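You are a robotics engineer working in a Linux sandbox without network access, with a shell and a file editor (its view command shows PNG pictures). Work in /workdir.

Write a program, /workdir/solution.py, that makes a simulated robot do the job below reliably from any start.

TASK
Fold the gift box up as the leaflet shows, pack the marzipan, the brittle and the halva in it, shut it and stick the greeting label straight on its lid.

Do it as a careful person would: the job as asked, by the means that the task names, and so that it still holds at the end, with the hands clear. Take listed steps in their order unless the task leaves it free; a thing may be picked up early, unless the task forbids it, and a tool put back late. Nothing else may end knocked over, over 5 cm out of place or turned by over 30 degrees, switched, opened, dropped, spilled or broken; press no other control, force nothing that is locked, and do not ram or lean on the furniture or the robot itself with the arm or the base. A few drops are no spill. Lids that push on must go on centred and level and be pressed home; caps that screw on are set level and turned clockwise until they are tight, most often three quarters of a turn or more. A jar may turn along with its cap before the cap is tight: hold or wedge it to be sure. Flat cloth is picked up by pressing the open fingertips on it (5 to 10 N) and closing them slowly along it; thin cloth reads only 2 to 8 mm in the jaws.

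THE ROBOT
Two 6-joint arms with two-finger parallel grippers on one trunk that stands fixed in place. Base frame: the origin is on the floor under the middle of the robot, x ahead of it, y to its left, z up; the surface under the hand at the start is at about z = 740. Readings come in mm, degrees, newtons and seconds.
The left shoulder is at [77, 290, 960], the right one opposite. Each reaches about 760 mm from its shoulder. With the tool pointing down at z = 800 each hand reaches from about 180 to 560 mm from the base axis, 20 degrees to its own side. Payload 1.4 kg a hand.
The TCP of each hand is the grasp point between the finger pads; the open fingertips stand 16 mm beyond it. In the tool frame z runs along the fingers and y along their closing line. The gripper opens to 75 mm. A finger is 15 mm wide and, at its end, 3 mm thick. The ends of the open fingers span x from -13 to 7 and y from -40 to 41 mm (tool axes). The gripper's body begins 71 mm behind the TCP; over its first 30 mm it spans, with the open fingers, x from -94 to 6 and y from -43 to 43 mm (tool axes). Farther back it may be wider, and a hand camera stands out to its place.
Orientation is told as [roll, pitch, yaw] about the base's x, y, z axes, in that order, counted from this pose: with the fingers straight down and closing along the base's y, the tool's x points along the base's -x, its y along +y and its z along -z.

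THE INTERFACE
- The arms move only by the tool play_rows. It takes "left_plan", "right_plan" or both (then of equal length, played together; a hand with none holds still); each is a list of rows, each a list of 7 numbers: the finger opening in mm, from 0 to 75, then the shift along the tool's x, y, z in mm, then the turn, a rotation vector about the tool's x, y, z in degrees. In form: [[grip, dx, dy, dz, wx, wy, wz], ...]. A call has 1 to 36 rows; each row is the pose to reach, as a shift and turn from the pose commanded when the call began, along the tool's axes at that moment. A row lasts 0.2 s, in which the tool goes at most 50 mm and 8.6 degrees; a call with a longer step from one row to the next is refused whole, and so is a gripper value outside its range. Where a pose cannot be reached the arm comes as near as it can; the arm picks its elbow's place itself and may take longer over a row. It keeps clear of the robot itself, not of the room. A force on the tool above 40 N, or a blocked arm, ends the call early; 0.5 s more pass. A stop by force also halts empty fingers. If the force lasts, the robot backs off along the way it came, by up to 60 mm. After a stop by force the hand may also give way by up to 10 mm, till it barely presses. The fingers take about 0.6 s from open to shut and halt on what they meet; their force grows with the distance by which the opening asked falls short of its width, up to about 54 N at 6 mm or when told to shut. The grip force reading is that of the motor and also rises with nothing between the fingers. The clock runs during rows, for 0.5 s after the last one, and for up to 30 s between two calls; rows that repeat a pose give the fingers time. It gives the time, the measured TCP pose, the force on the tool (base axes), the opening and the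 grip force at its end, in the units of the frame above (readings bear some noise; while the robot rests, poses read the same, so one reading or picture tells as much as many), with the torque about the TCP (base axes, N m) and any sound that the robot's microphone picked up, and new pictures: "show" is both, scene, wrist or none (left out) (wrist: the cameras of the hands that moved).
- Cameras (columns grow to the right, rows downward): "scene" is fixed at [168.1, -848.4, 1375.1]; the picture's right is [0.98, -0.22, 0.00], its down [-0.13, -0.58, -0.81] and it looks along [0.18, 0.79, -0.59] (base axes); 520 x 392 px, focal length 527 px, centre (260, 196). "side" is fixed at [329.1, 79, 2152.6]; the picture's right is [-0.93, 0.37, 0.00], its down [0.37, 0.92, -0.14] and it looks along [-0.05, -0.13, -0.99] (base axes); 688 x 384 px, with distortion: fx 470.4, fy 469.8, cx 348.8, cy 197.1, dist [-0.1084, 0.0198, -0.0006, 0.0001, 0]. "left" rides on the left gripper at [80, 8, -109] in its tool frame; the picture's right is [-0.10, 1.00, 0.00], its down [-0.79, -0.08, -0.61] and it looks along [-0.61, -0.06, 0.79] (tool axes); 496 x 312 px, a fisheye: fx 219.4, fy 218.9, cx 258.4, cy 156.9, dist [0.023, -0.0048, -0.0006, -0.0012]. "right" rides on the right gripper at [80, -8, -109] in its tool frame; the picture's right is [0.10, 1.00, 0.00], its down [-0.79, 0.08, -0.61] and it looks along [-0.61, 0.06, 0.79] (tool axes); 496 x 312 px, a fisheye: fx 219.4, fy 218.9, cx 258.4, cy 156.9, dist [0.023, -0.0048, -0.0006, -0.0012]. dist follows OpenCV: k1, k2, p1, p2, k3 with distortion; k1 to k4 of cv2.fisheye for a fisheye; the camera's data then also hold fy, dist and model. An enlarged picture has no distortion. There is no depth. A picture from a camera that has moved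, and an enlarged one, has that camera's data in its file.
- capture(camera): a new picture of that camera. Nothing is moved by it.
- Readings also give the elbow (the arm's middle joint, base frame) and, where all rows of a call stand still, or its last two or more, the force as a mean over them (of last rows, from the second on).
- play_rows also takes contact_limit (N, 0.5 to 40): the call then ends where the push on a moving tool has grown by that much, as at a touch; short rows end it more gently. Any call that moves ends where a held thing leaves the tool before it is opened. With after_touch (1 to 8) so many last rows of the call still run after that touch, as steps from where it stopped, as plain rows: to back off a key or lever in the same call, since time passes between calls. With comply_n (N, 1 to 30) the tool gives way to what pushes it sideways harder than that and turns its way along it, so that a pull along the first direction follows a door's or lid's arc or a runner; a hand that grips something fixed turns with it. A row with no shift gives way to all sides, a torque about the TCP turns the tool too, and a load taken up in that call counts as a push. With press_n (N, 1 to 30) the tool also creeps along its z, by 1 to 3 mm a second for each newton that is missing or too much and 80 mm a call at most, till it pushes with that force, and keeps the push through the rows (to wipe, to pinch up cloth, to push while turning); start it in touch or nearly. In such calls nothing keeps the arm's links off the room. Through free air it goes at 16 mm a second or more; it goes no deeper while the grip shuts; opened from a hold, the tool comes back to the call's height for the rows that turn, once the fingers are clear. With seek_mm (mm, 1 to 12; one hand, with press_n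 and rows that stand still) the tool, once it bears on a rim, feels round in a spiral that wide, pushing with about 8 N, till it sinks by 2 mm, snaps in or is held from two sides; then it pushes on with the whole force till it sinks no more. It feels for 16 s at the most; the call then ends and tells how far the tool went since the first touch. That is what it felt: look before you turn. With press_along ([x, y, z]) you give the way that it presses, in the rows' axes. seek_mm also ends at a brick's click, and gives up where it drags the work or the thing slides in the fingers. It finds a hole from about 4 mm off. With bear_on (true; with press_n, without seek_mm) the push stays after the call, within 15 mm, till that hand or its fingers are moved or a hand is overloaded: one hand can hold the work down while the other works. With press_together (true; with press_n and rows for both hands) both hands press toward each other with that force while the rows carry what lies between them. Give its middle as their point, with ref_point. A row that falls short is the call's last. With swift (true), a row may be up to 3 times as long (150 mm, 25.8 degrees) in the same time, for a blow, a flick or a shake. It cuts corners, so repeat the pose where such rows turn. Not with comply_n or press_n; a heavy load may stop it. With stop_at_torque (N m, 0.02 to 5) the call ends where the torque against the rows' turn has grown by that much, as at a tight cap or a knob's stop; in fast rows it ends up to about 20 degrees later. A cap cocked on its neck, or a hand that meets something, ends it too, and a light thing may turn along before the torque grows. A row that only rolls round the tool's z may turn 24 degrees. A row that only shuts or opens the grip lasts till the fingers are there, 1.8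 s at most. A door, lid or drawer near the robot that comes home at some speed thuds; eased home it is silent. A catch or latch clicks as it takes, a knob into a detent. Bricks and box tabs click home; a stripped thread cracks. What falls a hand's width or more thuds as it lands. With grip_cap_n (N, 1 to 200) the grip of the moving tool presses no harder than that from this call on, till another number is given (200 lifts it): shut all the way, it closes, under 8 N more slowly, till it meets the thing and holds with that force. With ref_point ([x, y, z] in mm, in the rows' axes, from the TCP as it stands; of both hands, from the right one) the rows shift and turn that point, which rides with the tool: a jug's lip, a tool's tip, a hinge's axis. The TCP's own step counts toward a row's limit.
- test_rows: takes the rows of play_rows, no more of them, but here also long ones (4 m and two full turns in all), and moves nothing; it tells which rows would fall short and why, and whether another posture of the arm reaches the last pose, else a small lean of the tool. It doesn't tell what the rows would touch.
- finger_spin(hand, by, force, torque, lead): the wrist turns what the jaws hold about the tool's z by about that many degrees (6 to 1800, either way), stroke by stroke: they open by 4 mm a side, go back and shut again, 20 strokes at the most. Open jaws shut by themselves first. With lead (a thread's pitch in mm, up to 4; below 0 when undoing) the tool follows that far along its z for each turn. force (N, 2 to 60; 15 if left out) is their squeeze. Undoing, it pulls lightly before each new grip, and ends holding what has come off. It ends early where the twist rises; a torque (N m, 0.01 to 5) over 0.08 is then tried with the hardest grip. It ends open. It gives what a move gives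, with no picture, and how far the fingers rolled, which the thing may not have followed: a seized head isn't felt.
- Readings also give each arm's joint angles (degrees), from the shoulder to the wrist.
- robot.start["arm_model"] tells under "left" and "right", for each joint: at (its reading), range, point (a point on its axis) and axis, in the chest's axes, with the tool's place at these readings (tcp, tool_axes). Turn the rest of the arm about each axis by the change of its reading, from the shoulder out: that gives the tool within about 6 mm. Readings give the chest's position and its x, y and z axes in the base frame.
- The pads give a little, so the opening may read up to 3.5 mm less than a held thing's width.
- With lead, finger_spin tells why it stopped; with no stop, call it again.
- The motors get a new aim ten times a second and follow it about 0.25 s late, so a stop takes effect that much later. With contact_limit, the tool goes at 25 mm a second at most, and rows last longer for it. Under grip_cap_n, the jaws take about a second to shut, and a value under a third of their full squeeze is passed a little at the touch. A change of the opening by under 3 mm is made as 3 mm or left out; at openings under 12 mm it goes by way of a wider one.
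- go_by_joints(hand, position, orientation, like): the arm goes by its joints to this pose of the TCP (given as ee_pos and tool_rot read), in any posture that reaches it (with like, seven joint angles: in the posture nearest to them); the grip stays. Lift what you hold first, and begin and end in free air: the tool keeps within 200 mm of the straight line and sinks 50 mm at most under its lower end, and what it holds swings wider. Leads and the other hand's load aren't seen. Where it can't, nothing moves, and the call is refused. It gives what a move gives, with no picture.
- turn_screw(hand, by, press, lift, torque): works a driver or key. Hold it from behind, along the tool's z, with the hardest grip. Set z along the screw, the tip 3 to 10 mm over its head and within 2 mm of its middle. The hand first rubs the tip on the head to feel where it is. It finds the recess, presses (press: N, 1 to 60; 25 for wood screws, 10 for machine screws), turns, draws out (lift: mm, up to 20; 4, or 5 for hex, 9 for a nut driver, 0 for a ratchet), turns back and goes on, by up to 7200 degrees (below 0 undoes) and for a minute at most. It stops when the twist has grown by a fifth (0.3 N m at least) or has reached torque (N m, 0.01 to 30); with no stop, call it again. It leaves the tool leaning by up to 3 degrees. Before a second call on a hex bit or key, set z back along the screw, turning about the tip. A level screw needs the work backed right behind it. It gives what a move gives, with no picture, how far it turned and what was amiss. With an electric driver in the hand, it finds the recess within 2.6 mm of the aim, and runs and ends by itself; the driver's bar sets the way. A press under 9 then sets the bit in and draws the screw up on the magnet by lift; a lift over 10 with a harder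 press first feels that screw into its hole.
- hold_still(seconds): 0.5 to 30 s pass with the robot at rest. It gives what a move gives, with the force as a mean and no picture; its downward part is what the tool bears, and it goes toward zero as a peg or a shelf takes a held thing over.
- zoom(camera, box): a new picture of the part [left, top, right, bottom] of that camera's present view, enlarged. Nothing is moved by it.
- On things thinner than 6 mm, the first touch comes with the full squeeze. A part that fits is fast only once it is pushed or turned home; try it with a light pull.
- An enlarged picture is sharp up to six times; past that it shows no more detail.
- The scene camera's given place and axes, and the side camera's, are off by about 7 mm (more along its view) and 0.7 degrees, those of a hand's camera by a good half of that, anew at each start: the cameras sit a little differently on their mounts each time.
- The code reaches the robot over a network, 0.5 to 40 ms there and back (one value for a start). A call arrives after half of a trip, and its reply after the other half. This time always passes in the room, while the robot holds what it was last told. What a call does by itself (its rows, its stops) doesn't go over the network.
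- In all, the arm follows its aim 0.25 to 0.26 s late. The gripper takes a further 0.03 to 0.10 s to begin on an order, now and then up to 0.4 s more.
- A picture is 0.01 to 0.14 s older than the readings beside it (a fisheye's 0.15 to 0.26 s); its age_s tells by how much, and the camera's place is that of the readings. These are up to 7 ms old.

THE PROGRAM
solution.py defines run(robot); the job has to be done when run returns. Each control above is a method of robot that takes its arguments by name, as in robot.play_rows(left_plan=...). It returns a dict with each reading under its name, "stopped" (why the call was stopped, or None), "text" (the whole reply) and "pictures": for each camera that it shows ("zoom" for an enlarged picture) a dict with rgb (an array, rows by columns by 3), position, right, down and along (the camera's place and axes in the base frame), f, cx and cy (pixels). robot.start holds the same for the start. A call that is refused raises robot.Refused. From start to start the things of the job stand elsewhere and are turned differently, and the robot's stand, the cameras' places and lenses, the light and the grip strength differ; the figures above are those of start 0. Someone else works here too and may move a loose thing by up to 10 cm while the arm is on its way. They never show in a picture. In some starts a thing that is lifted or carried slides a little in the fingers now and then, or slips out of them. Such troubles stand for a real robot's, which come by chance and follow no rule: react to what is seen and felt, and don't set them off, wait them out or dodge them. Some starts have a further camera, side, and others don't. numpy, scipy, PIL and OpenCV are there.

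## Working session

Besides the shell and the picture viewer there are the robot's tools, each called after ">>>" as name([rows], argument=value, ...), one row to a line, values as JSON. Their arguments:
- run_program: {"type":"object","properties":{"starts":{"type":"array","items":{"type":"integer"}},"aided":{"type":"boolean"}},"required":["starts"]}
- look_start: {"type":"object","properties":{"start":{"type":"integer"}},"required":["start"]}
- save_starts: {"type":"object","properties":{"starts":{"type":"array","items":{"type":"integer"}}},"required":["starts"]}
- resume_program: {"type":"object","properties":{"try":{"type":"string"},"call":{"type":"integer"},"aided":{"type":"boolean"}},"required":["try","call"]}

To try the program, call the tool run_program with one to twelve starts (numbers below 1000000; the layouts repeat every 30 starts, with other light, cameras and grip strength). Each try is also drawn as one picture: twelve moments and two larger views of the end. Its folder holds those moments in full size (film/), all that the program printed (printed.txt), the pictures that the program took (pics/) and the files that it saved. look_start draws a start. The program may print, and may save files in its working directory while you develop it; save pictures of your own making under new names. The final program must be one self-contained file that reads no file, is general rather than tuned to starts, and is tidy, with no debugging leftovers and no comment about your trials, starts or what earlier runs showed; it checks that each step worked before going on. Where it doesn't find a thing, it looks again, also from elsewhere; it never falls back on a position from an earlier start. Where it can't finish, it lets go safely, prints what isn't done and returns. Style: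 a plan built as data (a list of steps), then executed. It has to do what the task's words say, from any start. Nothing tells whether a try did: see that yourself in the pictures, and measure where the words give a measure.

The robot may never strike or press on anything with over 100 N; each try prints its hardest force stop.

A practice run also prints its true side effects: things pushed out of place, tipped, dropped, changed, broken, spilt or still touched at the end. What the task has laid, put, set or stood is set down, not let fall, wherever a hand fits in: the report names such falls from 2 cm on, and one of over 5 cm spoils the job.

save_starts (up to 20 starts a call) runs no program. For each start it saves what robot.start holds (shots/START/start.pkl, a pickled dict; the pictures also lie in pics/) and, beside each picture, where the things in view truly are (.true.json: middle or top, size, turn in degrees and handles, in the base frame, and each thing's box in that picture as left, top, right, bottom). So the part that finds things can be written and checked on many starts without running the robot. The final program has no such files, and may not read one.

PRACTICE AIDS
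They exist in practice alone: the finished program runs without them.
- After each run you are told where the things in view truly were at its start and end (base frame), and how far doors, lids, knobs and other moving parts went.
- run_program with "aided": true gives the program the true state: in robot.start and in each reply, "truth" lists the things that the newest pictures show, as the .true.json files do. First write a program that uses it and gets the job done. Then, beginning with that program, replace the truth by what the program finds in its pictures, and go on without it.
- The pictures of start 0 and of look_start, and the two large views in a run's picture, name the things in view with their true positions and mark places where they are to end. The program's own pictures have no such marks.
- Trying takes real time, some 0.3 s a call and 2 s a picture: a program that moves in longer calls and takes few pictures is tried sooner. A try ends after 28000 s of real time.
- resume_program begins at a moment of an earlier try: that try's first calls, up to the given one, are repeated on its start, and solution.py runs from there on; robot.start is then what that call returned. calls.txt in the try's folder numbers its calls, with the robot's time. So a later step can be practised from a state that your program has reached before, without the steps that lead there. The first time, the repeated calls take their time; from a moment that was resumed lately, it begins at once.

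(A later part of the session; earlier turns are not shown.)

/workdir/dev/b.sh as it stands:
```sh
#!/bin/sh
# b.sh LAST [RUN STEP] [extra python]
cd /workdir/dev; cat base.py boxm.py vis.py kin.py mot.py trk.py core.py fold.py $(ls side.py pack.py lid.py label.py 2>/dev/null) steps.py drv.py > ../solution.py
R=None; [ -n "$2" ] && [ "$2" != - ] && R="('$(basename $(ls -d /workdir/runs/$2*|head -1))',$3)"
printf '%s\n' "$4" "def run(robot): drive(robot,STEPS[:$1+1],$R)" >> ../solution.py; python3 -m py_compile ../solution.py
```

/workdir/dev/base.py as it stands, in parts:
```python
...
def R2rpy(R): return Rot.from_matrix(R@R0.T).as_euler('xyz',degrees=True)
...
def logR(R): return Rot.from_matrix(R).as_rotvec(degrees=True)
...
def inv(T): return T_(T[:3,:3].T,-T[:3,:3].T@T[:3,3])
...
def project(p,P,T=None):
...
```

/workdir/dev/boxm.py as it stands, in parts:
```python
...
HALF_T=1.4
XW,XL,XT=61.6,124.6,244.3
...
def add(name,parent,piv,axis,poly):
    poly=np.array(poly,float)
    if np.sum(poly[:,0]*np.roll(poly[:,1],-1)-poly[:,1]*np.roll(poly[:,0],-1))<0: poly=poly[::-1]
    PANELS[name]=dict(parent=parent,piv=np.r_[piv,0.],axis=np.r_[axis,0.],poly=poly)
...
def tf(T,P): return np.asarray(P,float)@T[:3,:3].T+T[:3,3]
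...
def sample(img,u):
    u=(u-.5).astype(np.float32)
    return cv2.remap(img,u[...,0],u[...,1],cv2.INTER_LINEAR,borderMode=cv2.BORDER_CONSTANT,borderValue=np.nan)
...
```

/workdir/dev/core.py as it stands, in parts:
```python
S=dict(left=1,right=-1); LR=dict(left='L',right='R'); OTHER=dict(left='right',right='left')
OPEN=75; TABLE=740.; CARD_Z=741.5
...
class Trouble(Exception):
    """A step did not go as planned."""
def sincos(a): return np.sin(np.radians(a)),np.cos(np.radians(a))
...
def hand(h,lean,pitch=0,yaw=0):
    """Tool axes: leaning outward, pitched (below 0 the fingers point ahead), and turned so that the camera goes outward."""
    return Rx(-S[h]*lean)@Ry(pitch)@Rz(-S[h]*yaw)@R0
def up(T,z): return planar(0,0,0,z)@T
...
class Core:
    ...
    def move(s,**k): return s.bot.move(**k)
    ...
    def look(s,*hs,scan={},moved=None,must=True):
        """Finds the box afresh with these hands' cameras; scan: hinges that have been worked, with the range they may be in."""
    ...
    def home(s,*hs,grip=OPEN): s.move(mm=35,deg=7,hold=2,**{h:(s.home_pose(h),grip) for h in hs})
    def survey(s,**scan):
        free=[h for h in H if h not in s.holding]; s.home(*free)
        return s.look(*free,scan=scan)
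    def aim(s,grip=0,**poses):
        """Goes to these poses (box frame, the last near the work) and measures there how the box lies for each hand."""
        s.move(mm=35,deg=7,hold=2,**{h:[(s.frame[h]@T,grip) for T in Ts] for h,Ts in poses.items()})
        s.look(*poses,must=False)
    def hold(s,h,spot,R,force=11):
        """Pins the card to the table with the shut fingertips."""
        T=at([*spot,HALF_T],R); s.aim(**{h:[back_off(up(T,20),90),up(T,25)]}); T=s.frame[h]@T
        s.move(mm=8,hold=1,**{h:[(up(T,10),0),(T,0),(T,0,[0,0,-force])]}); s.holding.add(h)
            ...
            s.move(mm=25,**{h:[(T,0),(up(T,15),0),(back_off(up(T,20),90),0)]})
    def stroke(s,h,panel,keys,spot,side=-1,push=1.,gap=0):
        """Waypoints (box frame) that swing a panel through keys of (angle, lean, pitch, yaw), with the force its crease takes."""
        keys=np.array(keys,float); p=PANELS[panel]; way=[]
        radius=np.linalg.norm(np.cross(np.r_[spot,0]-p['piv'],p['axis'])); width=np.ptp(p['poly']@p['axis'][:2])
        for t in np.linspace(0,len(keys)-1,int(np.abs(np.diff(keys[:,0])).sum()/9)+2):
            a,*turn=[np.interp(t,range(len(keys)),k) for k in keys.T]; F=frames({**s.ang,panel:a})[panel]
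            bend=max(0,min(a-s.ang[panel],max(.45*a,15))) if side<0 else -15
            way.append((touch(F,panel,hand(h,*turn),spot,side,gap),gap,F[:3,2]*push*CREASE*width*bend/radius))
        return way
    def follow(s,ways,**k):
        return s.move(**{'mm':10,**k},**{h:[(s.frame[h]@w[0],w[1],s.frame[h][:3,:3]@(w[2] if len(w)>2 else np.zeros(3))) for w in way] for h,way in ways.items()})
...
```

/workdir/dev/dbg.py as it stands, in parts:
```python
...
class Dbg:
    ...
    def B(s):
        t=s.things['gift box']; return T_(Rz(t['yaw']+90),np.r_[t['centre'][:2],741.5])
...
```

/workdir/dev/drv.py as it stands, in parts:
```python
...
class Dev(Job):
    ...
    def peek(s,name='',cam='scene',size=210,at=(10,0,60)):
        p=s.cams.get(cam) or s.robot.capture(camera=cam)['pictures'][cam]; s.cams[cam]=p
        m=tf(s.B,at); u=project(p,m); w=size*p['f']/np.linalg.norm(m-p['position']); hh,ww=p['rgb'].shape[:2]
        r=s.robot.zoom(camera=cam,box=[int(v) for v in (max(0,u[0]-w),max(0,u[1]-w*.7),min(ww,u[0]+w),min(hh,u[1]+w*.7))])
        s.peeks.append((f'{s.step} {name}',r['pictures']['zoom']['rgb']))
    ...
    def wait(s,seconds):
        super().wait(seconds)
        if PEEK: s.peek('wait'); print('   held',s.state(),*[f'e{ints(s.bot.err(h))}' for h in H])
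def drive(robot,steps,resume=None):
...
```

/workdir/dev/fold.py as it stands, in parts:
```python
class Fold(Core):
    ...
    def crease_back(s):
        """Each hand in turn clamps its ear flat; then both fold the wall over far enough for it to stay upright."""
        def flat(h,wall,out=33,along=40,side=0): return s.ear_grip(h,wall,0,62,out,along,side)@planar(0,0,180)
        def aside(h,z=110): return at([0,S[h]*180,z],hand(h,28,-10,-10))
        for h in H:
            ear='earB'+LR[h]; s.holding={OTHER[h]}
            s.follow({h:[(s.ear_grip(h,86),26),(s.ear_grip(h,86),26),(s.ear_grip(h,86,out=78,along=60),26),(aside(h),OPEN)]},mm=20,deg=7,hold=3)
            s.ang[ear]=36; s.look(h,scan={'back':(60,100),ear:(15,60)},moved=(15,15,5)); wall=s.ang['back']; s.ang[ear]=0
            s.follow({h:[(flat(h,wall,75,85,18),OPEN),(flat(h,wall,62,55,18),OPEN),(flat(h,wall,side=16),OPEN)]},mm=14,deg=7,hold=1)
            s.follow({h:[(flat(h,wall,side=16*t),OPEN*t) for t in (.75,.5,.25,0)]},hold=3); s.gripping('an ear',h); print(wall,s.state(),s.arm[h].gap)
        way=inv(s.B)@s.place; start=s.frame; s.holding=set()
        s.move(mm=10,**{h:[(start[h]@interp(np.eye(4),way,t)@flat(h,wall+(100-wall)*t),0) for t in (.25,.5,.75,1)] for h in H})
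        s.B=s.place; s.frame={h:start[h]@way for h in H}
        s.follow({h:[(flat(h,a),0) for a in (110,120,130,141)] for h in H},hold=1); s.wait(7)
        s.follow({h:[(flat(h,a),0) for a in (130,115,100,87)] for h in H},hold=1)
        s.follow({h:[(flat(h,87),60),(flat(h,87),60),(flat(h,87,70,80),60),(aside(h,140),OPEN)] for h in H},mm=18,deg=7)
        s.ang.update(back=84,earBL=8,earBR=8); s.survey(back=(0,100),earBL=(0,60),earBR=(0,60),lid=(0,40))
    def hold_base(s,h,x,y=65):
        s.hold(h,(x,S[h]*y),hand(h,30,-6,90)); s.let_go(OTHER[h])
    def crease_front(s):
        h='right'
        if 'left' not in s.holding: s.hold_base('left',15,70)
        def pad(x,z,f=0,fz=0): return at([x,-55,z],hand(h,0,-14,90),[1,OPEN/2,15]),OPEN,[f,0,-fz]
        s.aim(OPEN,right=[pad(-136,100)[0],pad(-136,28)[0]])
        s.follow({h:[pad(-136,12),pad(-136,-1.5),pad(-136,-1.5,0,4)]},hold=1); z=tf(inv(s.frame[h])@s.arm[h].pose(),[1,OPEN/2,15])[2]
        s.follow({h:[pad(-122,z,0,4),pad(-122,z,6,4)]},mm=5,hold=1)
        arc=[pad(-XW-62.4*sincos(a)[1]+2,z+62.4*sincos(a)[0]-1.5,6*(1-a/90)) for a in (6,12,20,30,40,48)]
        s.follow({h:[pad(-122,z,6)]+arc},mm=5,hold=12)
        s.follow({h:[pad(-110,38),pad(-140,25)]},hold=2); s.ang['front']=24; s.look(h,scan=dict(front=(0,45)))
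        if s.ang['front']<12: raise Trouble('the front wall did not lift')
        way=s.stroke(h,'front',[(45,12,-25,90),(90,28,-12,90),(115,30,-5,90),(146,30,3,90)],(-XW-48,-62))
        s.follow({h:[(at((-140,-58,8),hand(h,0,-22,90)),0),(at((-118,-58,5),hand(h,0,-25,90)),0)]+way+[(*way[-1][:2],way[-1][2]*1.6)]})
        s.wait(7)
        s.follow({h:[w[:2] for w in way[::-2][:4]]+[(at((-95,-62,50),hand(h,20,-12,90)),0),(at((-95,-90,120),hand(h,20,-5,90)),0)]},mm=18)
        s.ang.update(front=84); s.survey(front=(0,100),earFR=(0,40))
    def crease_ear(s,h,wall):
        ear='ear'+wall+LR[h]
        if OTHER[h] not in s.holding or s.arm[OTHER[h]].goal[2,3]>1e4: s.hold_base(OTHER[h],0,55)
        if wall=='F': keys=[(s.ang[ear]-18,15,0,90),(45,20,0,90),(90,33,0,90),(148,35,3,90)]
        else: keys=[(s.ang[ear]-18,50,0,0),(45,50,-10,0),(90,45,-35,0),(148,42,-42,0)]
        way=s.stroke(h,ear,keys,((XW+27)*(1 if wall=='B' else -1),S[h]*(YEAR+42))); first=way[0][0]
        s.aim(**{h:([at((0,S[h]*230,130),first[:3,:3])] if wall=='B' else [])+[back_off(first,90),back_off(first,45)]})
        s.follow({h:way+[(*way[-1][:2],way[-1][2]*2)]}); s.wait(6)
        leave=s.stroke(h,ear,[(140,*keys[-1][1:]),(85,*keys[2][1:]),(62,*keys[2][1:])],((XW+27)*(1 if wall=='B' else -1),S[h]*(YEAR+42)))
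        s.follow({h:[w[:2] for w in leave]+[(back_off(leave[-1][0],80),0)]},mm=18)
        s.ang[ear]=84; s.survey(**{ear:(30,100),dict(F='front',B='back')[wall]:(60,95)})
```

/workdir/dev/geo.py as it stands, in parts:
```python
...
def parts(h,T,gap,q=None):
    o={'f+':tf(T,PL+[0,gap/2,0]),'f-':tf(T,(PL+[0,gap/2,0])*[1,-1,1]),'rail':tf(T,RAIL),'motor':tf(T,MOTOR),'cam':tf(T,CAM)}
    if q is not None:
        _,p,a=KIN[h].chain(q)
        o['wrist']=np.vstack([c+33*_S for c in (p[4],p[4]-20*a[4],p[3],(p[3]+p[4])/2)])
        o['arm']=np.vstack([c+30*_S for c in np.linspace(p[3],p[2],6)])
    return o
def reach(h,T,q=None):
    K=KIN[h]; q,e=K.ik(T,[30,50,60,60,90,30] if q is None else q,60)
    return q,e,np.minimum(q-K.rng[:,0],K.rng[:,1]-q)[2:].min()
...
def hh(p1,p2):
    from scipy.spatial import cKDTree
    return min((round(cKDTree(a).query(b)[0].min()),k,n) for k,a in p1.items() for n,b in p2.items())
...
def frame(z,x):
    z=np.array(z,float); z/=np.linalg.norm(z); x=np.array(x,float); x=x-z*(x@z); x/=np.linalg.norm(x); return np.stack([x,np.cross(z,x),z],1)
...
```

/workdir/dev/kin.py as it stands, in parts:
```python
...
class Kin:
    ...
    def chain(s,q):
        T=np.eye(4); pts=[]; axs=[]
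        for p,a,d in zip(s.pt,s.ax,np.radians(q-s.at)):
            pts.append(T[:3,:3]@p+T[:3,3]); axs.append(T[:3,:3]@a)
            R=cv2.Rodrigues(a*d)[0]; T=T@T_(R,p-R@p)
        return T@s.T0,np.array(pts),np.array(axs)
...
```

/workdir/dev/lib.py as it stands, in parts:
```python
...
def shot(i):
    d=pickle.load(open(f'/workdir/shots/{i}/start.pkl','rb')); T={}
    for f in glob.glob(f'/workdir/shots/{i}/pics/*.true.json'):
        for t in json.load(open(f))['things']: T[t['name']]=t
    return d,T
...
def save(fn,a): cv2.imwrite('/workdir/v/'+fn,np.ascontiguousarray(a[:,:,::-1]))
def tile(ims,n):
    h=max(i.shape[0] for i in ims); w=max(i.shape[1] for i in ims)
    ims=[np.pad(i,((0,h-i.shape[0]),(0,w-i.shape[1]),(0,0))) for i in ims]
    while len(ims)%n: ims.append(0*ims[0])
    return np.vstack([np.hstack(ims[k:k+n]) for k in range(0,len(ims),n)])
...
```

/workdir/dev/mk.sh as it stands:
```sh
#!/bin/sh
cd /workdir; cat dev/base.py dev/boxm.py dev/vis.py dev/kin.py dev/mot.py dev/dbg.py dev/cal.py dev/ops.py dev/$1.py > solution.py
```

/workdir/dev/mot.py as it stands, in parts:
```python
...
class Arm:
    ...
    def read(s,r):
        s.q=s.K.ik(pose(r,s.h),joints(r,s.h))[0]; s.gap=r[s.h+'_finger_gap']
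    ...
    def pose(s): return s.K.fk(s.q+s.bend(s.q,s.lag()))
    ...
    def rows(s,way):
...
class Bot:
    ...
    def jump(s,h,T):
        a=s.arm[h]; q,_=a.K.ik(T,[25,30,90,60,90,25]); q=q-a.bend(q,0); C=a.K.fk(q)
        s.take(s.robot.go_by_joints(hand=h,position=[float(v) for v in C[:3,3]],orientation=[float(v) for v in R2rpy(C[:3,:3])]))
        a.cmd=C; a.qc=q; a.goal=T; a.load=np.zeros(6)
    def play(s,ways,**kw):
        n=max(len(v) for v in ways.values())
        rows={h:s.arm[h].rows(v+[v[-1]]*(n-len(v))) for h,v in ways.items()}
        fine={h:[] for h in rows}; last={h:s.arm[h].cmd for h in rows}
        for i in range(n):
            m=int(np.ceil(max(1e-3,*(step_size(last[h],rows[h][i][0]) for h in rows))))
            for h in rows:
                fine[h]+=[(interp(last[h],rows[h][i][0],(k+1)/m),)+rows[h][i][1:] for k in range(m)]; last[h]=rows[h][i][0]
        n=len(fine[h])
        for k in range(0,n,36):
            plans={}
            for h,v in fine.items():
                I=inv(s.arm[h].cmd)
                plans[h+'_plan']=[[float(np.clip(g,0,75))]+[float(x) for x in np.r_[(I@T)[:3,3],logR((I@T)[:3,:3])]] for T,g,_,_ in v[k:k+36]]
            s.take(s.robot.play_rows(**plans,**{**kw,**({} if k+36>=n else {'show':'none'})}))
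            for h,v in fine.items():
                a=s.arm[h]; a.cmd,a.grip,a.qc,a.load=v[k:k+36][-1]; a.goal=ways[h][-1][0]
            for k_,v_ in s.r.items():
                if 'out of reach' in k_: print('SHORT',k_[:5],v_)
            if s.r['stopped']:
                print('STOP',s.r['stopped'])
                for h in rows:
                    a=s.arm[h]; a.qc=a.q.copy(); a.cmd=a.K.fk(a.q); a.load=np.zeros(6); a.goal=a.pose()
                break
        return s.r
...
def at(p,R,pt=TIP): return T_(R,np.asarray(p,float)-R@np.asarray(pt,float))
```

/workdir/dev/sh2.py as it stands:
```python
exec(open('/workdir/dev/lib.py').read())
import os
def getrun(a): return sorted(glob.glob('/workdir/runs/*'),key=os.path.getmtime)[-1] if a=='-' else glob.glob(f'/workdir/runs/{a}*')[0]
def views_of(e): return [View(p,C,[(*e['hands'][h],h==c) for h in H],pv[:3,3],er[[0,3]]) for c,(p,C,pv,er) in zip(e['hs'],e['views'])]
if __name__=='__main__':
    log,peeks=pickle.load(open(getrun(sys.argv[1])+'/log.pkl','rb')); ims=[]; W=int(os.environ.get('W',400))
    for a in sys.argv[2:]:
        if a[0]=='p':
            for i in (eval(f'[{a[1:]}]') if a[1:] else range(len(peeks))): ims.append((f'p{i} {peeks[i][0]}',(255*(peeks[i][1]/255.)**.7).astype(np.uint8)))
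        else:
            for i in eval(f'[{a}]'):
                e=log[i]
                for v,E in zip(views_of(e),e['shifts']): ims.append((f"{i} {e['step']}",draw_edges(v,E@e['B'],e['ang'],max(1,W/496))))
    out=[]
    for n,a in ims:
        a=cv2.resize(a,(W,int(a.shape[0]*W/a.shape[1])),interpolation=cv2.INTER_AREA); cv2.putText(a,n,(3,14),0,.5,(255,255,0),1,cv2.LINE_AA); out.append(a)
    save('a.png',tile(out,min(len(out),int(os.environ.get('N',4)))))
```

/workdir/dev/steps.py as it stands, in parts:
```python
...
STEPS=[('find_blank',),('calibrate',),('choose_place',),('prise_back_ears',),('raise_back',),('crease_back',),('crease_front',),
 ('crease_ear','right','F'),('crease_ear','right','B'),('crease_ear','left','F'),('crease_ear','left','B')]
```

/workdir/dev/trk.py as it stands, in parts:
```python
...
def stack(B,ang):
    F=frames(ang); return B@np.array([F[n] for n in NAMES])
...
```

```bash
cd /workdir; python3 - <<'E'
t=open('dev/fold.py').read()
a=t.index("    def hold_base"); b=t.index("    def crease_ear")
new='''    def crease_front(s):
        """Prises the front wall off the table and folds it over while the left hand pins the base right behind it."""
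        h='right'; s.hold('left',(19,0),hand('left',38,-6,90),14)
        def pad(x,z,f=0,fz=0): return at([x,-26,z],hand(h,0,-14,90),[1,OPEN/2,15]),OPEN,[f,0,-fz]
        s.aim(OPEN,right=[pad(-136,100)[0],pad(-136,28)[0]])
        s.follow({h:[pad(-136,12),pad(-136,-1.5),pad(-136,-1.5,0,4)]},hold=1); z=tf(inv(s.frame[h])@s.arm[h].pose(),[1,OPEN/2,15])[2]
        s.follow({h:[pad(-122,z,0,4),pad(-122,z,7,4)]},mm=5,hold=1)
        arc=[pad(-XW-62.4*sincos(a)[1]+2,z+62.4*sincos(a)[0]-1.5,7*(1-a/90)) for a in (6,12,20,30,40,48)]
        s.follow({h:[pad(-122,z,7)]+arc},mm=5,hold=12)
        s.follow({h:[pad(-110,38),pad(-140,25)]},hold=2); s.ang['front']=24; s.look(h,scan=dict(front=(0,45)))
        if s.ang['front']<12: raise Trouble('the front wall did not lift')
        way=s.stroke(h,'front',[(45,12,-25,90),(90,32,-22,75),(115,38,-18,45),(146,40,-15,20)],(-XW-48,-28))
        s.follow({h:[(at((-140,-28,8),hand(h,0,-22,90)),0),(at((-118,-28,5),hand(h,0,-25,90)),0)]+way+[(*way[-1][:2],way[-1][2]*1.6)]})
        s.wait(7)
        s.follow({h:[w[:2] for w in way[::-2][:4]]+[(at((-100,-40,60),hand(h,28,-18,80)),0),(at((-90,-90,120),hand(h,20,-5,80)),0)]},mm=18)
        s.let_go('left'); s.ang.update(front=84); s.survey(front=(0,100),earFR=(0,40))
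'''
t=t[:a]+new+t[b:]
t=t.replace("if OTHER[h] not in s.holding or s.arm[OTHER[h]].goal[2,3]>1e4: s.hold_base(OTHER[h],0,55)","if OTHER[h] not in s.holding: s.let_go(h); s.home(h); s.hold(OTHER[h],(4,-S[h]*45),hand(OTHER[h],25,0,90),16,60)")
t=t.replace("(110,120,130,141)] for h in H},hold=1); s.wait(7)","(110,120,130,140,146)] for h in H},hold=1); s.wait(7)")
open('dev/fold.py','w').write(t)
t=open('dev/core.py').read()
a=t.index("    def hold(s"); b=t.index("    def stroke")
t=t[:a]+'''    def hold(s,h,spot,R,force=11,gap=0):
        """Pins the card to the table with the fingertips."""
        T=at([*spot,HALF_T],R); s.aim(gap,**{h:[up(T,110),up(T,30)]}); T=s.frame[h]@T
        s.move(mm=8,hold=1,**{h:[(up(T,10),gap),(T,gap),(T,gap,[0,0,-force])]}); s.holding.add(h)
    def let_go(s,h):
        if h in s.holding:
            T=s.arm[h].goal; s.holding.remove(h); s.move(mm=25,**{h:[T,up(T,15),up(T,110)]})
'''+t[b:]
open('dev/core.py','w').write(t)
t=open('dev/drv.py').read()
t=t.replace("if PEEK: s.peek('wait'); print","if PEEK: s.peek('wait'); [s.robot.capture(camera=c) for c in s.cams]; print")
open('dev/drv.py','w').write(t)
E
dev/b.sh 8 038 4
```

```text
(no output)
```

>>> resume_program(try="038_start7", call=41, aided=true)

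```text
start 7: the program ran to its end; ended at 127 s after 30 calls; force stops 0; side effects: eid box is still touched; picture: runs/041_start7/film.png
truly, at the start (base frame, mm): gift box middle [317.0, -31.0, 741.0], turned -97.0 degrees; marzipan middle [570.0, 432.0, 757.0], turned 165.0 degrees; gift box inside top [321.0, -31.0, 743.0], turned -97.0 degrees; brittle middle [555.0, 351.0, 756.0], turned 169.0 degrees; halva middle [539.0, 271.0, 757.0], turned 173.0 degrees; greeting label middle [469.0, -362.0, 815.0], turned -106.0 degrees; gift box front wall middle [225.0, -19.0, 741.0], turned to 0.0 degrees (shut 90.0, open 0.0); gift box right front ear middle [211.0, -140.0, 741.0], turned to -0.0 degrees (shut 90.0, open 0.0); gift box right outer wall middle [301.0, -160.0, 741.0], turned to 0.0 degrees (shut 90.0, open 0.0); gift box right wall top middle [296.0, -194.0, 741.0], turned to 0.0 degrees (shut 90.0, open 0.0); gift box back wall middle [410.0, -43.0, 741.0], turned to -0.0 degrees (shut 90.0, open 0.0); gift box right back ear middle [393.0, -164.0, 741.0], turned to 0.0 degrees (shut 90.0, open 0.0); gift box left front ear middle [242.0, 102.0, 741.0], turned to -0.0 degrees (shut 90.0, open 0.0); gift box right inner wall middle [292.0, -228.0, 741.0], turned to 0.0 degrees (shut 90.0, open 0.0); gift box left outer wall middle [334.0, 98.0, 741.0], turned to 0.0 degrees (shut 90.0, open 0.0); gift box left wall top middle [339.0, 133.0, 741.0], turned to 0.0 degrees (shut 90.0, open 0.0)
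truly, at the end (base frame, mm): gift box middle [382.0, -33.0, 741.0], turned -89.0 degrees; marzipan middle [570.0, 432.0, 757.0], turned 165.0 degrees; gift box inside top [386.0, -33.0, 743.0], turned -89.0 degrees; brittle middle [555.0, 351.0, 756.0], turned 169.0 degrees; halva middle [539.0, 271.0, 757.0], turned 173.0 degrees; greeting label middle [469.0, -362.0, 815.0], turned -106.0 degrees; gift box back wall middle [450.0, -33.0, 772.0], turned to 77.9 degrees (shut 90.0, open 0.0); gift box front wall middle [289.0, -34.0, 742.0], turned to 1.2 degrees (shut 90.0, open 0.0); gift box right front ear middle [292.0, -157.0, 742.0], turned to 0.7 degrees (shut 90.0, open 0.0); gift box left outer wall middle [381.0, 97.0, 742.0], turned to 0.6 degrees (shut 90.0, open 0.0); gift box left back ear middle [445.0, 89.0, 772.0], turned to 8.7 degrees (shut 90.0, open 0.0); gift box lid middle [470.0, -32.0, 862.0], turned to -0.5 degrees (shut 90.0, open 0.0); gift box right outer wall middle [383.0, -163.0, 742.0], turned to 0.2 degrees (shut 90.0, open 0.0); gift box right back ear middle [447.0, -155.0, 772.0], turned to 8.5 degrees (shut 90.0, open 0.0); gift box left front ear middle [289.0, 88.0, 743.0], turned to 0.9 degrees (shut 90.0, open 0.0); gift box left wall top middle [381.0, 132.0, 742.0], turned to 1.1 degrees (shut 90.0, open 0.0)
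truly, parts that move: gift box front wall turns from 90 (shut) to 0 (open) degrees: 0 at the start, 0 to 1.2 on the way, 1.2 at the end; gift box right front ear turns from 90 (shut) to 0 (open) degrees: -0 at the start, -0 to 0.7 on the way, 0.7 at the end; gift box right outer wall turns from 90 (shut) to 0 (open) degrees: 0 at the start, -1.4 to 0.2 on the way, 0.2 at the end; gift box right wall top turns from 90 (shut) to 0 (open) degrees: 0 at the start, 0 to 0.1 on the way, 0.1 at the end; gift box back wall turns from 90 (shut) to 0 (open) degrees: -0 at the start, -0 to 86.6 on the way, 77.9 at the end; gift box right back ear turns from 90 (shut) to 0 (open) degrees: 0 at the start, -1.5 to 58.5 on the way, 8.5 at the end; gift box left front ear turns from 90 (shut) to 0 (open) degrees: -0 at the start, -0 to 0.9 on the way, 0.9 at the end; gift box right inner wall turns from 90 (shut) to 0 (open) degrees: 0 at the start, 0 to 0.1 on the way, 0.1 at the end
85.01981019400674 BACK=85 earBR=58 2.0
84.74374785523142 BACK=85 earBL=4 2.0
   held BACK=85  e-3,2,9 e-2,-4,3
5 crease_back @ 60 382,-33,1,0 BACK=78 earBL=9 earBR=8
SHORT right row 5 (row 5: the arm would meet the other arm; short by 11.0 mm and 2.0 degrees)
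SHORT right row 1 (row 1: the arm would meet the other arm; short by 8.0 mm and 0.0 degrees)
SHORT right row 2 (row 2: the arm would meet the other arm; short by 24.0 mm and 2.0 degrees)
SHORT right row 2 (row 2: the arm would meet the other arm; short by 5.0 mm and 1.0 degrees)
SHORT right row 14 (row 14: the arm would meet the robot's body; short by 7.0 mm and 0.0 degrees)
TROUBLE 6crease_front the front wall did not lift
```

```bash
cd /workdir; cat > dev/probe.py <<'E'
def probe(s):
    import sys
    s.hold('left',(19,0),hand('left',38,-6,90),14); rs=np.random.RandomState(1); out=[]; a=s.arm['right']
    s.move(mm=35,hold=2,right=(s.B@at([-90,-130,110],hand('right',15,-14,70)),0))
    for i in range(260):
        T=s.B@at([rs.uniform(-170,-10),rs.uniform(-70,10),rs.uniform(0,90)],hand('right',rs.uniform(0,45),rs.uniform(-35,0),rs.uniform(0,100))); g=float(rs.choice([0,75]))
        D=inv(a.cmd)@T; r=s.robot.test_rows(right_plan=[[g]+[float(x) for x in np.r_[D[:3,3],logR(D[:3,:3])]]]); out.append((T,g,r['text']))
        if i<3: print(r['text'][:300])
    pickle.dump((out,a.cmd,a.q,s.arm['left'].q,s.arm['left'].cmd,s.robot.start.get('arm_model')),open('probe.pkl','wb'))
Dev.probe=probe; STEPS[6]=('probe',)
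E
dev/b.sh 6 041 5 "$(cat dev/probe.py)"
```

```text
(no output)
```

>>> resume_program(try="041_start7", call=60, aided=true)

```text
start 7: the program ran to its end; ended at 127 s after 264 calls; force stops 0; side effects: eid box is still touched; picture: runs/042_start7/film.png
truly, at the start (base frame, mm): gift box middle [317.0, -31.0, 741.0], turned -97.0 degrees; marzipan middle [570.0, 432.0, 757.0], turned 165.0 degrees; gift box inside top [321.0, -31.0, 743.0], turned -97.0 degrees; brittle middle [555.0, 351.0, 756.0], turned 169.0 degrees; halva middle [539.0, 271.0, 757.0], turned 173.0 degrees; greeting label middle [469.0, -362.0, 815.0], turned -106.0 degrees; gift box front wall middle [225.0, -19.0, 741.0], turned to 0.0 degrees (shut 90.0, open 0.0); gift box right front ear middle [211.0, -140.0, 741.0], turned to -0.0 degrees (shut 90.0, open 0.0); gift box right outer wall middle [301.0, -160.0, 741.0], turned to 0.0 degrees (shut 90.0, open 0.0); gift box right wall top middle [296.0, -194.0, 741.0], turned to 0.0 degrees (shut 90.0, open 0.0); gift box back wall middle [410.0, -43.0, 741.0], turned to -0.0 degrees (shut 90.0, open 0.0); gift box right back ear middle [393.0, -164.0, 741.0], turned to 0.0 degrees (shut 90.0, open 0.0); gift box left front ear middle [242.0, 102.0, 741.0], turned to -0.0 degrees (shut 90.0, open 0.0); gift box right inner wall middle [292.0, -228.0, 741.0], turned to 0.0 degrees (shut 90.0, open 0.0); gift box left outer wall middle [334.0, 98.0, 741.0], turned to 0.0 degrees (shut 90.0, open 0.0); gift box left wall top middle [339.0, 133.0, 741.0], turned to 0.0 degrees (shut 90.0, open 0.0)
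truly, at the end (base frame, mm): gift box middle [382.0, -33.0, 741.0], turned -89.0 degrees; marzipan middle [570.0, 432.0, 757.0], turned 165.0 degrees; gift box inside top [386.0, -33.0, 743.0], turned -89.0 degrees; brittle middle [555.0, 351.0, 756.0], turned 169.0 degrees; halva middle [539.0, 271.0, 757.0], turned 173.0 degrees; greeting label middle [469.0, -362.0, 815.0], turned -106.0 degrees; gift box back wall middle [450.0, -32.0, 772.0], turned to 78.1 degrees (shut 90.0, open 0.0); gift box front wall middle [289.0, -34.0, 742.0], turned to 1.2 degrees (shut 90.0, open 0.0); gift box left outer wall middle [381.0, 97.0, 742.0], turned to 0.6 degrees (shut 90.0, open 0.0); gift box left back ear middle [445.0, 90.0, 772.0], turned to 8.7 degrees (shut 90.0, open 0.0); gift box right front ear middle [292.0, -156.0, 742.0], turned to 0.7 degrees (shut 90.0, open 0.0); gift box lid middle [469.0, -32.0, 862.0], turned to -0.5 degrees (shut 90.0, open 0.0); gift box right back ear middle [447.0, -155.0, 772.0], turned to 8.5 degrees (shut 90.0, open 0.0); gift box right outer wall middle [383.0, -163.0, 742.0], turned to 0.2 degrees (shut 90.0, open 0.0); gift box left front ear middle [289.0, 88.0, 743.0], turned to 0.9 degrees (shut 90.0, open 0.0); gift box left wall top middle [380.0, 132.0, 742.0], turned to 1.1 degrees (shut 90.0, open 0.0)
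truly, parts that move: gift box front wall turns from 90 (shut) to 0 (open) degrees: 0 at the start, 0 to 1.2 on the way, 1.2 at the end; gift box right front ear turns from 90 (shut) to 0 (open) degrees: -0 at the start, -0 to 0.7 on the way, 0.7 at the end; gift box right outer wall turns from 90 (shut) to 0 (open) degrees: 0 at the start, -1.4 to 0.2 on the way, 0.2 at the end; gift box right wall top turns from 90 (shut) to 0 (open) degrees: 0 at the start, 0 to 0.1 on the way, 0.1 at the end; gift box back wall turns from 90 (shut) to 0 (open) degrees: -0 at the start, -0 to 86.6 on the way, 78.1 at the end; gift box right back ear turns from 90 (shut) to 0 (open) degrees: 0 at the start, -1.5 to 58.5 on the way, 8.5 at the end; gift box left front ear turns from 90 (shut) to 0 (open) degrees: -0 at the start, -0 to 0.9 on the way, 0.9 at the end; gift box right inner wall turns from 90 (shut) to 0 (open) degrees: 0 at the start, 0 to 0.1 on the way, 0.1 at the end
right hand would fall short: row 1 (row 1: the arm would meet the robot's body; short by 69.0 mm and 27.0 degrees; no clear posture reaches the last pose from here; it does with the tool turned by [-4.0, 29.0, 5.0] degrees about the base axes)
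every row is in reach
every row is in reach
6 probe @ 324 382,-33,1,0  back=78 earBL=9 earBR=8
```

```bash
cd /workdir; cat > /tmp/t3.py <<'E'
exec(open('/workdir/dev/geo.py').read())
import re
out,cmd,qr,ql,cl,_=pickle.load(open('/workdir/runs/042_start7/probe.pkl','rb'))
pl=parts('left',cl,0,reach('left',cl,ql)[0]); rows=[]
for T,g,txt in out:
    q,e,m=reach('right',T,qr); pp=parts('right',T,g,q); v='body' if 'body' in txt[:110] else 'arm' if 'other arm' in txt[:110] else 'ok' if 'every row' in txt else 'oth'
    d=hh(pl,pp); P=np.vstack([pp[k] for k in pp]); k=min(pp,key=lambda k:np.hypot(pp[k][:,0],pp[k][:,1]).min()); j=np.argmin(np.hypot(pp[k][:,0],pp[k][:,1]))
    rows.append((v,g,d,k,pp[k][j].round(),round(q[2]),txt[40:100]))
for g in (0,75):
  for v in ('ok','arm'): print(g,v,sorted(r[2][0] for r in rows if r[0]==v and r[1]==g)[:30] if v=='ok' else sorted((r[2] for r in rows if r[0]==v and r[1]==g),reverse=True)[:10])
for v in ('ok','body'):
    L=sorted([r for r in rows if r[0]==v],key=lambda r:np.hypot(*r[4][:2])*(1 if v=='ok' else -1))[:12]; print(v,[(r[3],*r[4].astype(int).tolist(),r[5]) for r in L])
print({r[6] for r in rows if r[0]=='oth'})
E
python3 /tmp/t3.py
```

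```text
0 ok [3, 5, 6, 8, 9, 13, 13, 13, 15, 15, 16, 17, 17, 17, 17, 18, 19, 19, 19, 20, 21, 21, 21, 23, 23, 24, 24, 24, 25, 25]
0 arm [(22, 'wrist', 'rail'), (4, 'wrist', 'f+'), (3, 'rail', 'f+'), (1, 'wrist', 'f-'), (1, 'rail', 'f-')]
75 ok [2, 2, 2, 2, 2, 2, 3, 3, 4, 5, 9, 10, 10, 11, 12, 12, 12, 13, 13, 14, 15, 16, 16, 17, 18, 19, 23, 23, 26, 26]
75 arm [(19, 'motor', 'f+'), (16, 'wrist', 'rail'), (8, 'wrist', 'f+'), (5, 'wrist', 'rail'), (5, 'wrist', 'f-'), (3, 'rail', 'f+'), (1, 'motor', 'f+'), (1, 'motor', 'f+')]
ok [('cam', 70, -86, 884, 142), ('cam', 114, -55, 903, 129), ('cam', 116, -51, 911, 129), ('cam', 117, -66, 882, 138), ('cam', 129, -43, 933, 119), ('cam', 86, -112, 908, 152), ('cam', 126, -67, 912, 131), ('motor', 121, -84, 993, 150), ('cam', 111, -99, 904, 132), ('cam', 120, -89, 889, 140), ('cam', 110, -103, 890, 129), ('cam', 114, -99, 894, 146)]
body [('f+', 210, -79, 813, 152), ('rail', 181, -121, 907, 161), ('cam', 136, -165, 864, 154), ('f+', 189, -99, 846, 162), ('rail', 180, -103, 851, 141), ('cam', 136, -156, 848, 145), ('cam', 139, -146, 846, 154), ('cam', 136, -137, 829, 150), ('rail', 169, -92, 906, 159), ('f+', 166, -95, 846, 171), ('cam', 143, -127, 861, 162), ('wrist', 151, -111, 979, 174)]
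set()
```

```bash
cd /workdir; cat > /tmp/t3.py <<'E'
exec(open('/workdir/dev/geo.py').read())
out,cmd,qr,ql,cl,_=pickle.load(open('/workdir/runs/042_start7/probe.pkl','rb'))
rows=[]
for T,g,txt in out:
    q,e,m=reach('right',T,qr); v='body' if 'body' in txt[:110] else 'arm' if 'other arm' in txt[:110] else 'ok'
    _,p,a=KIN['right'].chain(q); rows.append((v,q,p[3],p[2]))
for v in ('ok','body'):
    L=sorted([r for r in rows if r[0]==v],key=lambda r:r[1][2]*(-1 if v=='ok' else 1))[:12]; print(v,len([r for r in rows if r[0]==v]))
    for r in L: print(r[1].round(),r[2].round(),r[3].round())
E
python3 /tmp/t3.py
```

```text
ok 202
[ 49.  -3. 169. -35.  88. -27.] [ 141. -206. 1000.] [  65. -294. 1224.]
[ 43.  -4. 167. -36.  86. -13.] [ 156. -211. 1007.] [  60. -300. 1223.]
[ 52.  23. 165. -56.  95. -34.] [ 150. -184.  953.] [ 135. -204. 1204.]
[ 39.  10. 162. -35.  75. -18.] [ 183. -202.  985.] [ 112. -259. 1220.]
[ 56.   4. 162. -28. 102. -36.] [ 146. -171. 1001.] [  80. -269. 1223.]
[ 42. -16. 161.  -4.  85.  11.] [ 163. -208. 1048.] [  21. -334. 1214.]
[ 25.  12. 157. -31.  66. -11.] [ 225. -223.  991.] [ 126. -269. 1219.]
[ 33.  16. 157. -35.  71.  -1.] [ 215. -201.  978.] [ 139. -250. 1214.]
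[ 37.  13. 156. -20.  58. -15.] [ 209. -188.  988.] [ 125. -251. 1217.]
[ 45.   0. 156. -18.  90. -33.] [ 185. -176. 1025.] [  76. -285. 1224.]
[ 29.   9. 154. -26.  68.   7.] [ 226. -208. 1003.] [ 114. -270. 1221.]
[ 34.   2. 154. -23.  78.   2.] [ 212. -198. 1025.] [  84. -284. 1224.]
body 45
[ 60.  19. 129.  13. 111.  36.] [ 204.  -52. 1032.] [ 114. -207. 1209.]
[ 61.  19. 134.  10. 105.   9.] [ 193.  -64. 1017.] [ 113. -206. 1209.]
[ 56.  21. 135.   1. 108.  42.] [ 211.  -78. 1007.] [ 125. -205. 1206.]
[ 48.  23. 137. -10.  98.  25.] [ 237. -107.  994.] [ 142. -210. 1204.]
[ 62.   9. 140.   5. 116.  18.] [ 171.  -90. 1041.] [  88. -246. 1221.]
[ 56.  12. 141.  -1. 110.  44.] [ 195. -101. 1026.] [ 103. -237. 1218.]
[ 50.  16. 141.   8.  91.  -6.] [ 218. -115. 1011.] [ 121. -229. 1213.]
[ 64.   9. 143.  -1. 115.  39.] [ 161.  -94. 1031.] [  88. -244. 1221.]
[ 51.  22. 144. -15. 105.  42.] [ 209. -115.  983.] [ 134. -208. 1205.]
[ 57.   6. 144.   1.  96.  -1.] [ 181. -115. 1039.] [  87. -260. 1222.]
[ 34.  15. 145.  -1.  77.  18.] [ 248. -172. 1007.] [ 131. -251. 1216.]
[ 52.  18. 145. -12. 109.  21.] [ 200. -118.  994.] [ 122. -219. 1211.]
```

```bash
cd /workdir; cat > /tmp/t3.py <<'E'
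exec(open('/workdir/dev/geo.py').read())
out,cmd,qr,ql,cl,_=pickle.load(open('/workdir/runs/042_start7/probe.pkl','rb'))
X=[];Y=[]
for T,g,txt in out:
    if 'other arm' in txt[:110]: continue
    q,e,m=reach('right',T,qr); pp=parts('right',T,g,q); f={}
    for k,P in pp.items():
        if k=='cam': P=P[:-9]
        f[k+'_x']=P[:,0].min(); f[k+'_r']=np.hypot(P[:,0],P[:,1]).min(); f[k+'_z']=P[:,2].min()
        for n,c in (('sh',[60,-300,960]),('sh2',[60,-300,860]),('sh3',[60,-300,780]),('mid',[60,-200,800])): f[k+'_'+n]=np.linalg.norm(P-c,axis=1).min()
    f.update({f'q{i}':q[i] for i in range(6)}); f.update({f'-q{i}':-q[i] for i in range(6)}); f['tcpx']=T[0,3]; f['tcpz']=T[2,3]; f['tcpy']=T[1,3]
    X.append(f); Y.append('body' in txt[:110])
Y=np.array(Y); res=[]
for k in X[0]:
    v=np.array([f[k] for f in X]); best=min((((v<t)!=Y).sum(),round(t)) for t in v); res.append((*best,k))
print(len(Y),Y.sum(),sorted(res)[:8])
for k in ('tcpx',):
    for f,y in sorted(zip(X,Y),key=lambda t:t[0][k])[:150:2]: print('X' if y else '.',end='')
print([(round(f['tcpx']),round(f['tcpy']),round(f['tcpz']),round(f['cam_x']),round(f['q5']),round(f['q3'])) for f,y in sorted(zip(X,Y),key=lambda t:-t[0]['tcpx']) if y][:14])
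print([(round(f['tcpx']),round(f['tcpy']),round(f['tcpz']),round(f['cam_x']),round(f['q5']),round(f['q3'])) for f,y in sorted(zip(X,Y),key=lambda t:t[0]['tcpx']) if not y][:14])
E
python3 /tmp/t3.py
```

```text
247 45 [(np.int64(13), 105, 'cam_mid'), (np.int64(27), 126, 'cam_x'), (np.int64(27), 171, 'rail_x'), (np.int64(27), 193, 'f-_mid'), (np.int64(29), 191, 'motor_mid'), (np.int64(29), 219, 'f-_x'), (np.int64(30), 150, 'wrist_x'), (np.int64(30), 160, 'motor_x')]
XXXXXX...XX.XXX...XX.X.....X....X..X.XX.............X..X.........X.X.......[(297, -47, 764, 145, 25, -10), (295, -51, 799, 142, 33, -28), (287, -97, 828, 129, 36, -30), (282, -53, 795, 136, 12, -23), (279, -61, 765, 125, 38, -39), (278, -80, 767, 122, 21, -12), (277, -54, 756, 118, 42, -15), (268, -38, 772, 111, 42, 1), (265, -48, 798, 104, 44, -1), (263, -111, 803, 130, 22, -11), (260, -58, 831, 129, 11, -17), (257, -106, 774, 132, 18, -1), (257, -52, 768, 136, -7, -30), (256, -32, 795, 102, 36, 13)]
[(215, -70, 793, 70, 45, 10), (218, -89, 814, 96, 4, 8), (220, -49, 795, 127, 1, 21), (222, -99, 827, 172, -31, 23), (223, -55, 825, 128, -1, 17), (224, -80, 775, 152, -15, -20), (226, -67, 831, 163, -24, -1), (226, -46, 819, 103, 27, 5), (228, -82, 843, 187, -27, 41), (235, -112, 835, 94, 11, -4), (235, -58, 831, 132, 9, 2), (237, -60, 813, 156, -15, -11), (237, -66, 841, 104, 19, 3), (237, -40, 817, 119, 13, 24)]
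```

```bash
cd /workdir; python3 - <<'E'
t=open('dev/fold.py').read()
t=t.replace("def pad(x,z,f=0,fz=0): return at([x,-26,z],hand(h,0,-14,90),[1,OPEN/2,15]),OPEN,[f,0,-fz]","def pad(x,z,f=0,fz=0,y=-26): return at([x,y,z],hand(h,0,-16,90),[1,16,15]),32,[f,0,-fz]")
t=t.replace("s.aim(OPEN,right=[pad(-136,100)[0],pad(-136,28)[0]])","s.aim(32,right=[pad(-136,90,y=-110)[0],pad(-136,28)[0]])").replace("[1,OPEN/2,15])[2]\n        s.follow({h:[pad(-122","[1,16,15])[2]\n        s.follow({h:[pad(-122")
open('dev/fold.py','w').write(t)
t=open('dev/mot.py').read()
t=t.replace("""                if 'out of reach' in k_: print('SHORT',k_[:5],v_)""","""                if 'out of reach' in k_: print('SHORT',k_[:5],v_[:90]); s.arm[k_[:5].strip('_ ')].lost=True""")
t=t.replace("a.cmd=C; a.qc=q; a.goal=T; a.load=np.zeros(6)","a.cmd=C; a.qc=q; a.goal=T; a.load=np.zeros(6); a.lost=False")
open('dev/mot.py','w').write(t)
E
grep -n "out of reach" -r runs/041_start7/printed.txt | head -2; dev/b.sh 8 041 5
```

```text
(no output)
```

>>> resume_program(try="041_start7", call=60, aided=true)

```text
start 7: the program ran to its end; ended at 127 s after 11 calls; force stops 0; side effects: eid box is still touched; picture: runs/043_start7/film.png
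truly, at the start (base frame, mm): gift box middle [317.0, -31.0, 741.0], turned -97.0 degrees; marzipan middle [570.0, 432.0, 757.0], turned 165.0 degrees; gift box inside top [321.0, -31.0, 743.0], turned -97.0 degrees; brittle middle [555.0, 351.0, 756.0], turned 169.0 degrees; halva middle [539.0, 271.0, 757.0], turned 173.0 degrees; greeting label middle [469.0, -362.0, 815.0], turned -106.0 degrees; gift box front wall middle [225.0, -19.0, 741.0], turned to 0.0 degrees (shut 90.0, open 0.0); gift box right front ear middle [211.0, -140.0, 741.0], turned to -0.0 degrees (shut 90.0, open 0.0); gift box right outer wall middle [301.0, -160.0, 741.0], turned to 0.0 degrees (shut 90.0, open 0.0); gift box right wall top middle [296.0, -194.0, 741.0], turned to 0.0 degrees (shut 90.0, open 0.0); gift box back wall middle [410.0, -43.0, 741.0], turned to -0.0 degrees (shut 90.0, open 0.0); gift box right back ear middle [393.0, -164.0, 741.0], turned to 0.0 degrees (shut 90.0, open 0.0); gift box left front ear middle [242.0, 102.0, 741.0], turned to -0.0 degrees (shut 90.0, open 0.0); gift box right inner wall middle [292.0, -228.0, 741.0], turned to 0.0 degrees (shut 90.0, open 0.0); gift box left outer wall middle [334.0, 98.0, 741.0], turned to 0.0 degrees (shut 90.0, open 0.0); gift box left wall top middle [339.0, 133.0, 741.0], turned to 0.0 degrees (shut 90.0, open 0.0)
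truly, at the end (base frame, mm): gift box middle [382.0, -33.0, 741.0], turned -89.0 degrees; marzipan middle [570.0, 432.0, 757.0], turned 165.0 degrees; gift box inside top [386.0, -33.0, 743.0], turned -89.0 degrees; brittle middle [555.0, 351.0, 756.0], turned 169.0 degrees; halva middle [539.0, 271.0, 757.0], turned 173.0 degrees; greeting label middle [469.0, -362.0, 815.0], turned -106.0 degrees; gift box front wall middle [289.0, -34.0, 742.0], turned to 1.2 degrees (shut 90.0, open 0.0); gift box back wall middle [450.0, -33.0, 772.0], turned to 78.0 degrees (shut 90.0, open 0.0); gift box right front ear middle [292.0, -157.0, 742.0], turned to 0.7 degrees (shut 90.0, open 0.0); gift box left outer wall middle [381.0, 97.0, 742.0], turned to 0.6 degrees (shut 90.0, open 0.0); gift box left back ear middle [445.0, 89.0, 772.0], turned to 8.7 degrees (shut 90.0, open 0.0); gift box lid middle [470.0, -32.0, 862.0], turned to -0.5 degrees (shut 90.0, open 0.0); gift box right outer wall middle [383.0, -163.0, 742.0], turned to 0.2 degrees (shut 90.0, open 0.0); gift box right back ear middle [447.0, -155.0, 772.0], turned to 8.5 degrees (shut 90.0, open 0.0); gift box left front ear middle [289.0, 88.0, 743.0], turned to 0.9 degrees (shut 90.0, open 0.0); gift box left wall top middle [381.0, 132.0, 742.0], turned to 1.1 degrees (shut 90.0, open 0.0)
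truly, parts that move: gift box front wall turns from 90 (shut) to 0 (open) degrees: 0 at the start, 0 to 1.2 on the way, 1.2 at the end; gift box right front ear turns from 90 (shut) to 0 (open) degrees: -0 at the start, -0 to 0.7 on the way, 0.7 at the end; gift box right outer wall turns from 90 (shut) to 0 (open) degrees: 0 at the start, 0 to 0.2 on the way, 0.2 at the end; gift box right wall top turns from 90 (shut) to 0 (open) degrees: 0 at the start, 0 to 0.1 on the way, 0.1 at the end; gift box back wall turns from 90 (shut) to 0 (open) degrees: -0 at the start, -0 to 78.1 on the way, 78 at the end; gift box right back ear turns from 90 (shut) to 0 (open) degrees: 0 at the start, 0 to 8.5 on the way, 8.5 at the end; gift box left front ear turns from 90 (shut) to 0 (open) degrees: -0 at the start, -0 to 0.9 on the way, 0.9 at the end; gift box right inner wall turns from 90 (shut) to 0 (open) degrees: 0 at the start, 0 to 0.1 on the way, 0.1 at the end
SHORT right row 5 (row 5: the arm would meet the other arm; short by 4.0 mm and 1.0 degrees)
SHORT right row 1 (row 1: the arm would meet the other arm; short by 11.0 mm and 3.0 degrees)
SHORT right row 6 (row 6: the arm would meet the robot's body; short by 5.0 mm and 0.0 degrees)
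TROUBLE 6crease_front the front wall did not lift
```

```bash
cd /workdir; tail -n 11 runs/043_start7/calls.txt | tr '\n' ';'; cat > /tmp/t3.py <<'E'
exec(open('/workdir/dev/geo.py').read())
log,_=pickle.load(open('/workdir/runs/043_start7/log.pkl','rb'))
for e in log:
    pp={h:parts(h,*e['hands'][h],reach(h,e['hands'][h][0])[0]) for h in H}
    print(e['hs'],hh(pp['left'],pp['right']),[(e['hands'][h][0][:3,3],R2rpy(e['hands'][h][0][:3,:3]),reach(h,e['hands'][h][0])[0]) for h in H])
E
python3 /tmp/t3.py; W=480 N=3 python3 dev/sh2.py - 1,2 p
```

```text
61 115.5 s play_rows;62 115.5 s capture;63 118.3 s play_rows;64 120.8 s play_rows;65 120.9 s capture;66 123.1 s play_rows;67 124.6 s play_rows;68 125.4 s play_rows;69 127.1 s play_rows;70 127.2 s capture;71 127.3 s zoom;('left',) (122, 'rail', 'f+') [(array([401.1, -27.2, 784.3]), array([  5.6, -37.4, -90.1]), array([ 38.8,  38.6, 104.4,   7.1,  65.7, -42.8])), (array([ 358.8, -199.1,  941.3]), array([  4.2, -14.2,  74.4]), array([ 17.8,  11.1, 100. ,  64.5,  75.9, -56.6]))]
('right',) (54, 'arm', 'wrist') [(array([400.2, -24.5, 758. ]), array([  5. , -37.6, -89. ]), array([ 38.6,  42.1, 105.8,   2.2,  65.7, -42.1])), (array([262.2, -62.7, 787.8]), array([-16.1,   0.1,  90.2]), array([ 61. ,  25.3, 123.3,  23.5, 104. , -30.2]))]
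('right',) (79, 'rail', 'rail') [(array([400.2, -24.6, 757.9]), array([  4.9, -37.8, -89. ]), array([ 38.5,  42.1, 105.9,   2. ,  65.4, -42.1])), (array([254.6, -60.1, 761.3]), array([-20.9,   1.9,  91.1]), array([ 65. ,  30.3, 125.7,  16.1, 109.5, -27.8]))]
```

View /workdir/v/a.png

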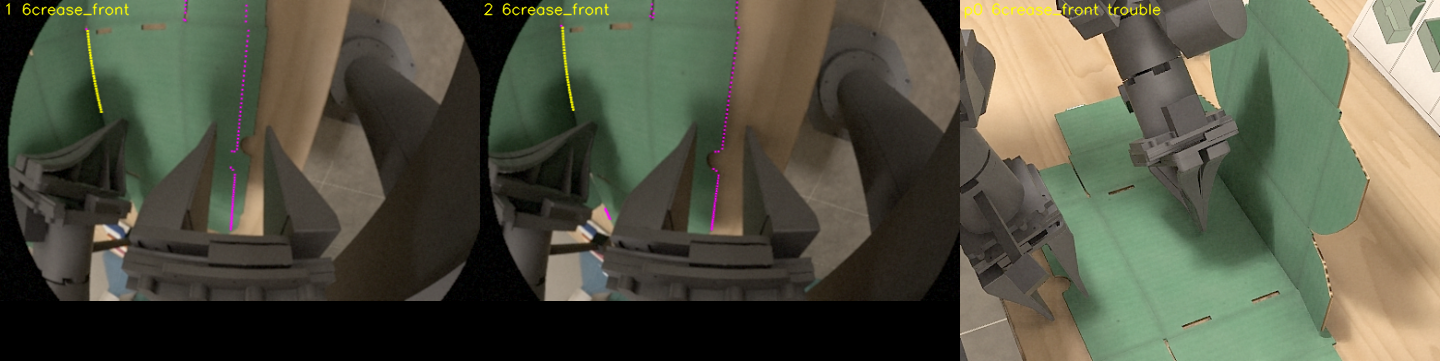

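```bash
cd /workdir; sed -n 1,20p dev/ortho.py; cat > /tmp/t3.py <<'E'
exec(open('/workdir/dev/lib.py').read())
ims=[]
for i in (2,3,5,8,9,10,11,13,14,19,20,26):
    d,T=shot(i); P=d['pictures']; p=P['side'] if 'side' in P else P['scene']
    xs=np.arange(750,330,-2.); ys=np.arange(330,-380,-2.); G=np.stack([*np.meshgrid(xs,ys,indexing='ij'),np.full((len(xs),len(ys)),740.)],-1)
    im=np.nan_to_num(sample(p['rgb'].astype(np.float32),project(p,G))); im=(255*(im/255)**.7).astype(np.uint8)
    for x in (480,530): cv2.line(im,(0,(750-x)//2),(400,(750-x)//2),(255,0,0),1)
    cv2.putText(im,f"{i} {'side' in P}",(3,14),0,.5,(255,255,0),1); ims.append(im)
save('a.png',tile(ims,4))
E
python3 /tmp/t3.py
```

```text
import sys; sys.path.insert(0,'/workdir/dev')
from base import *
def ortho(p,B,x0,x1,y0,y1,s,z=0,T=None):
    # picture: x up, y left
    xs=np.arange(x1,x0,-1/s); ys=np.arange(y1,y0,-1/s)
    X,Y=np.meshgrid(xs,ys,indexing='ij')
    P=np.stack([X,Y,0*X+z],-1)@B[:3,:3].T+B[:3,3]
    u=project(p,P,T).astype(np.float32)
    return cv2.remap(p['rgb'],u[...,0]-.5,u[...,1]-.5,cv2.INTER_CUBIC)
```

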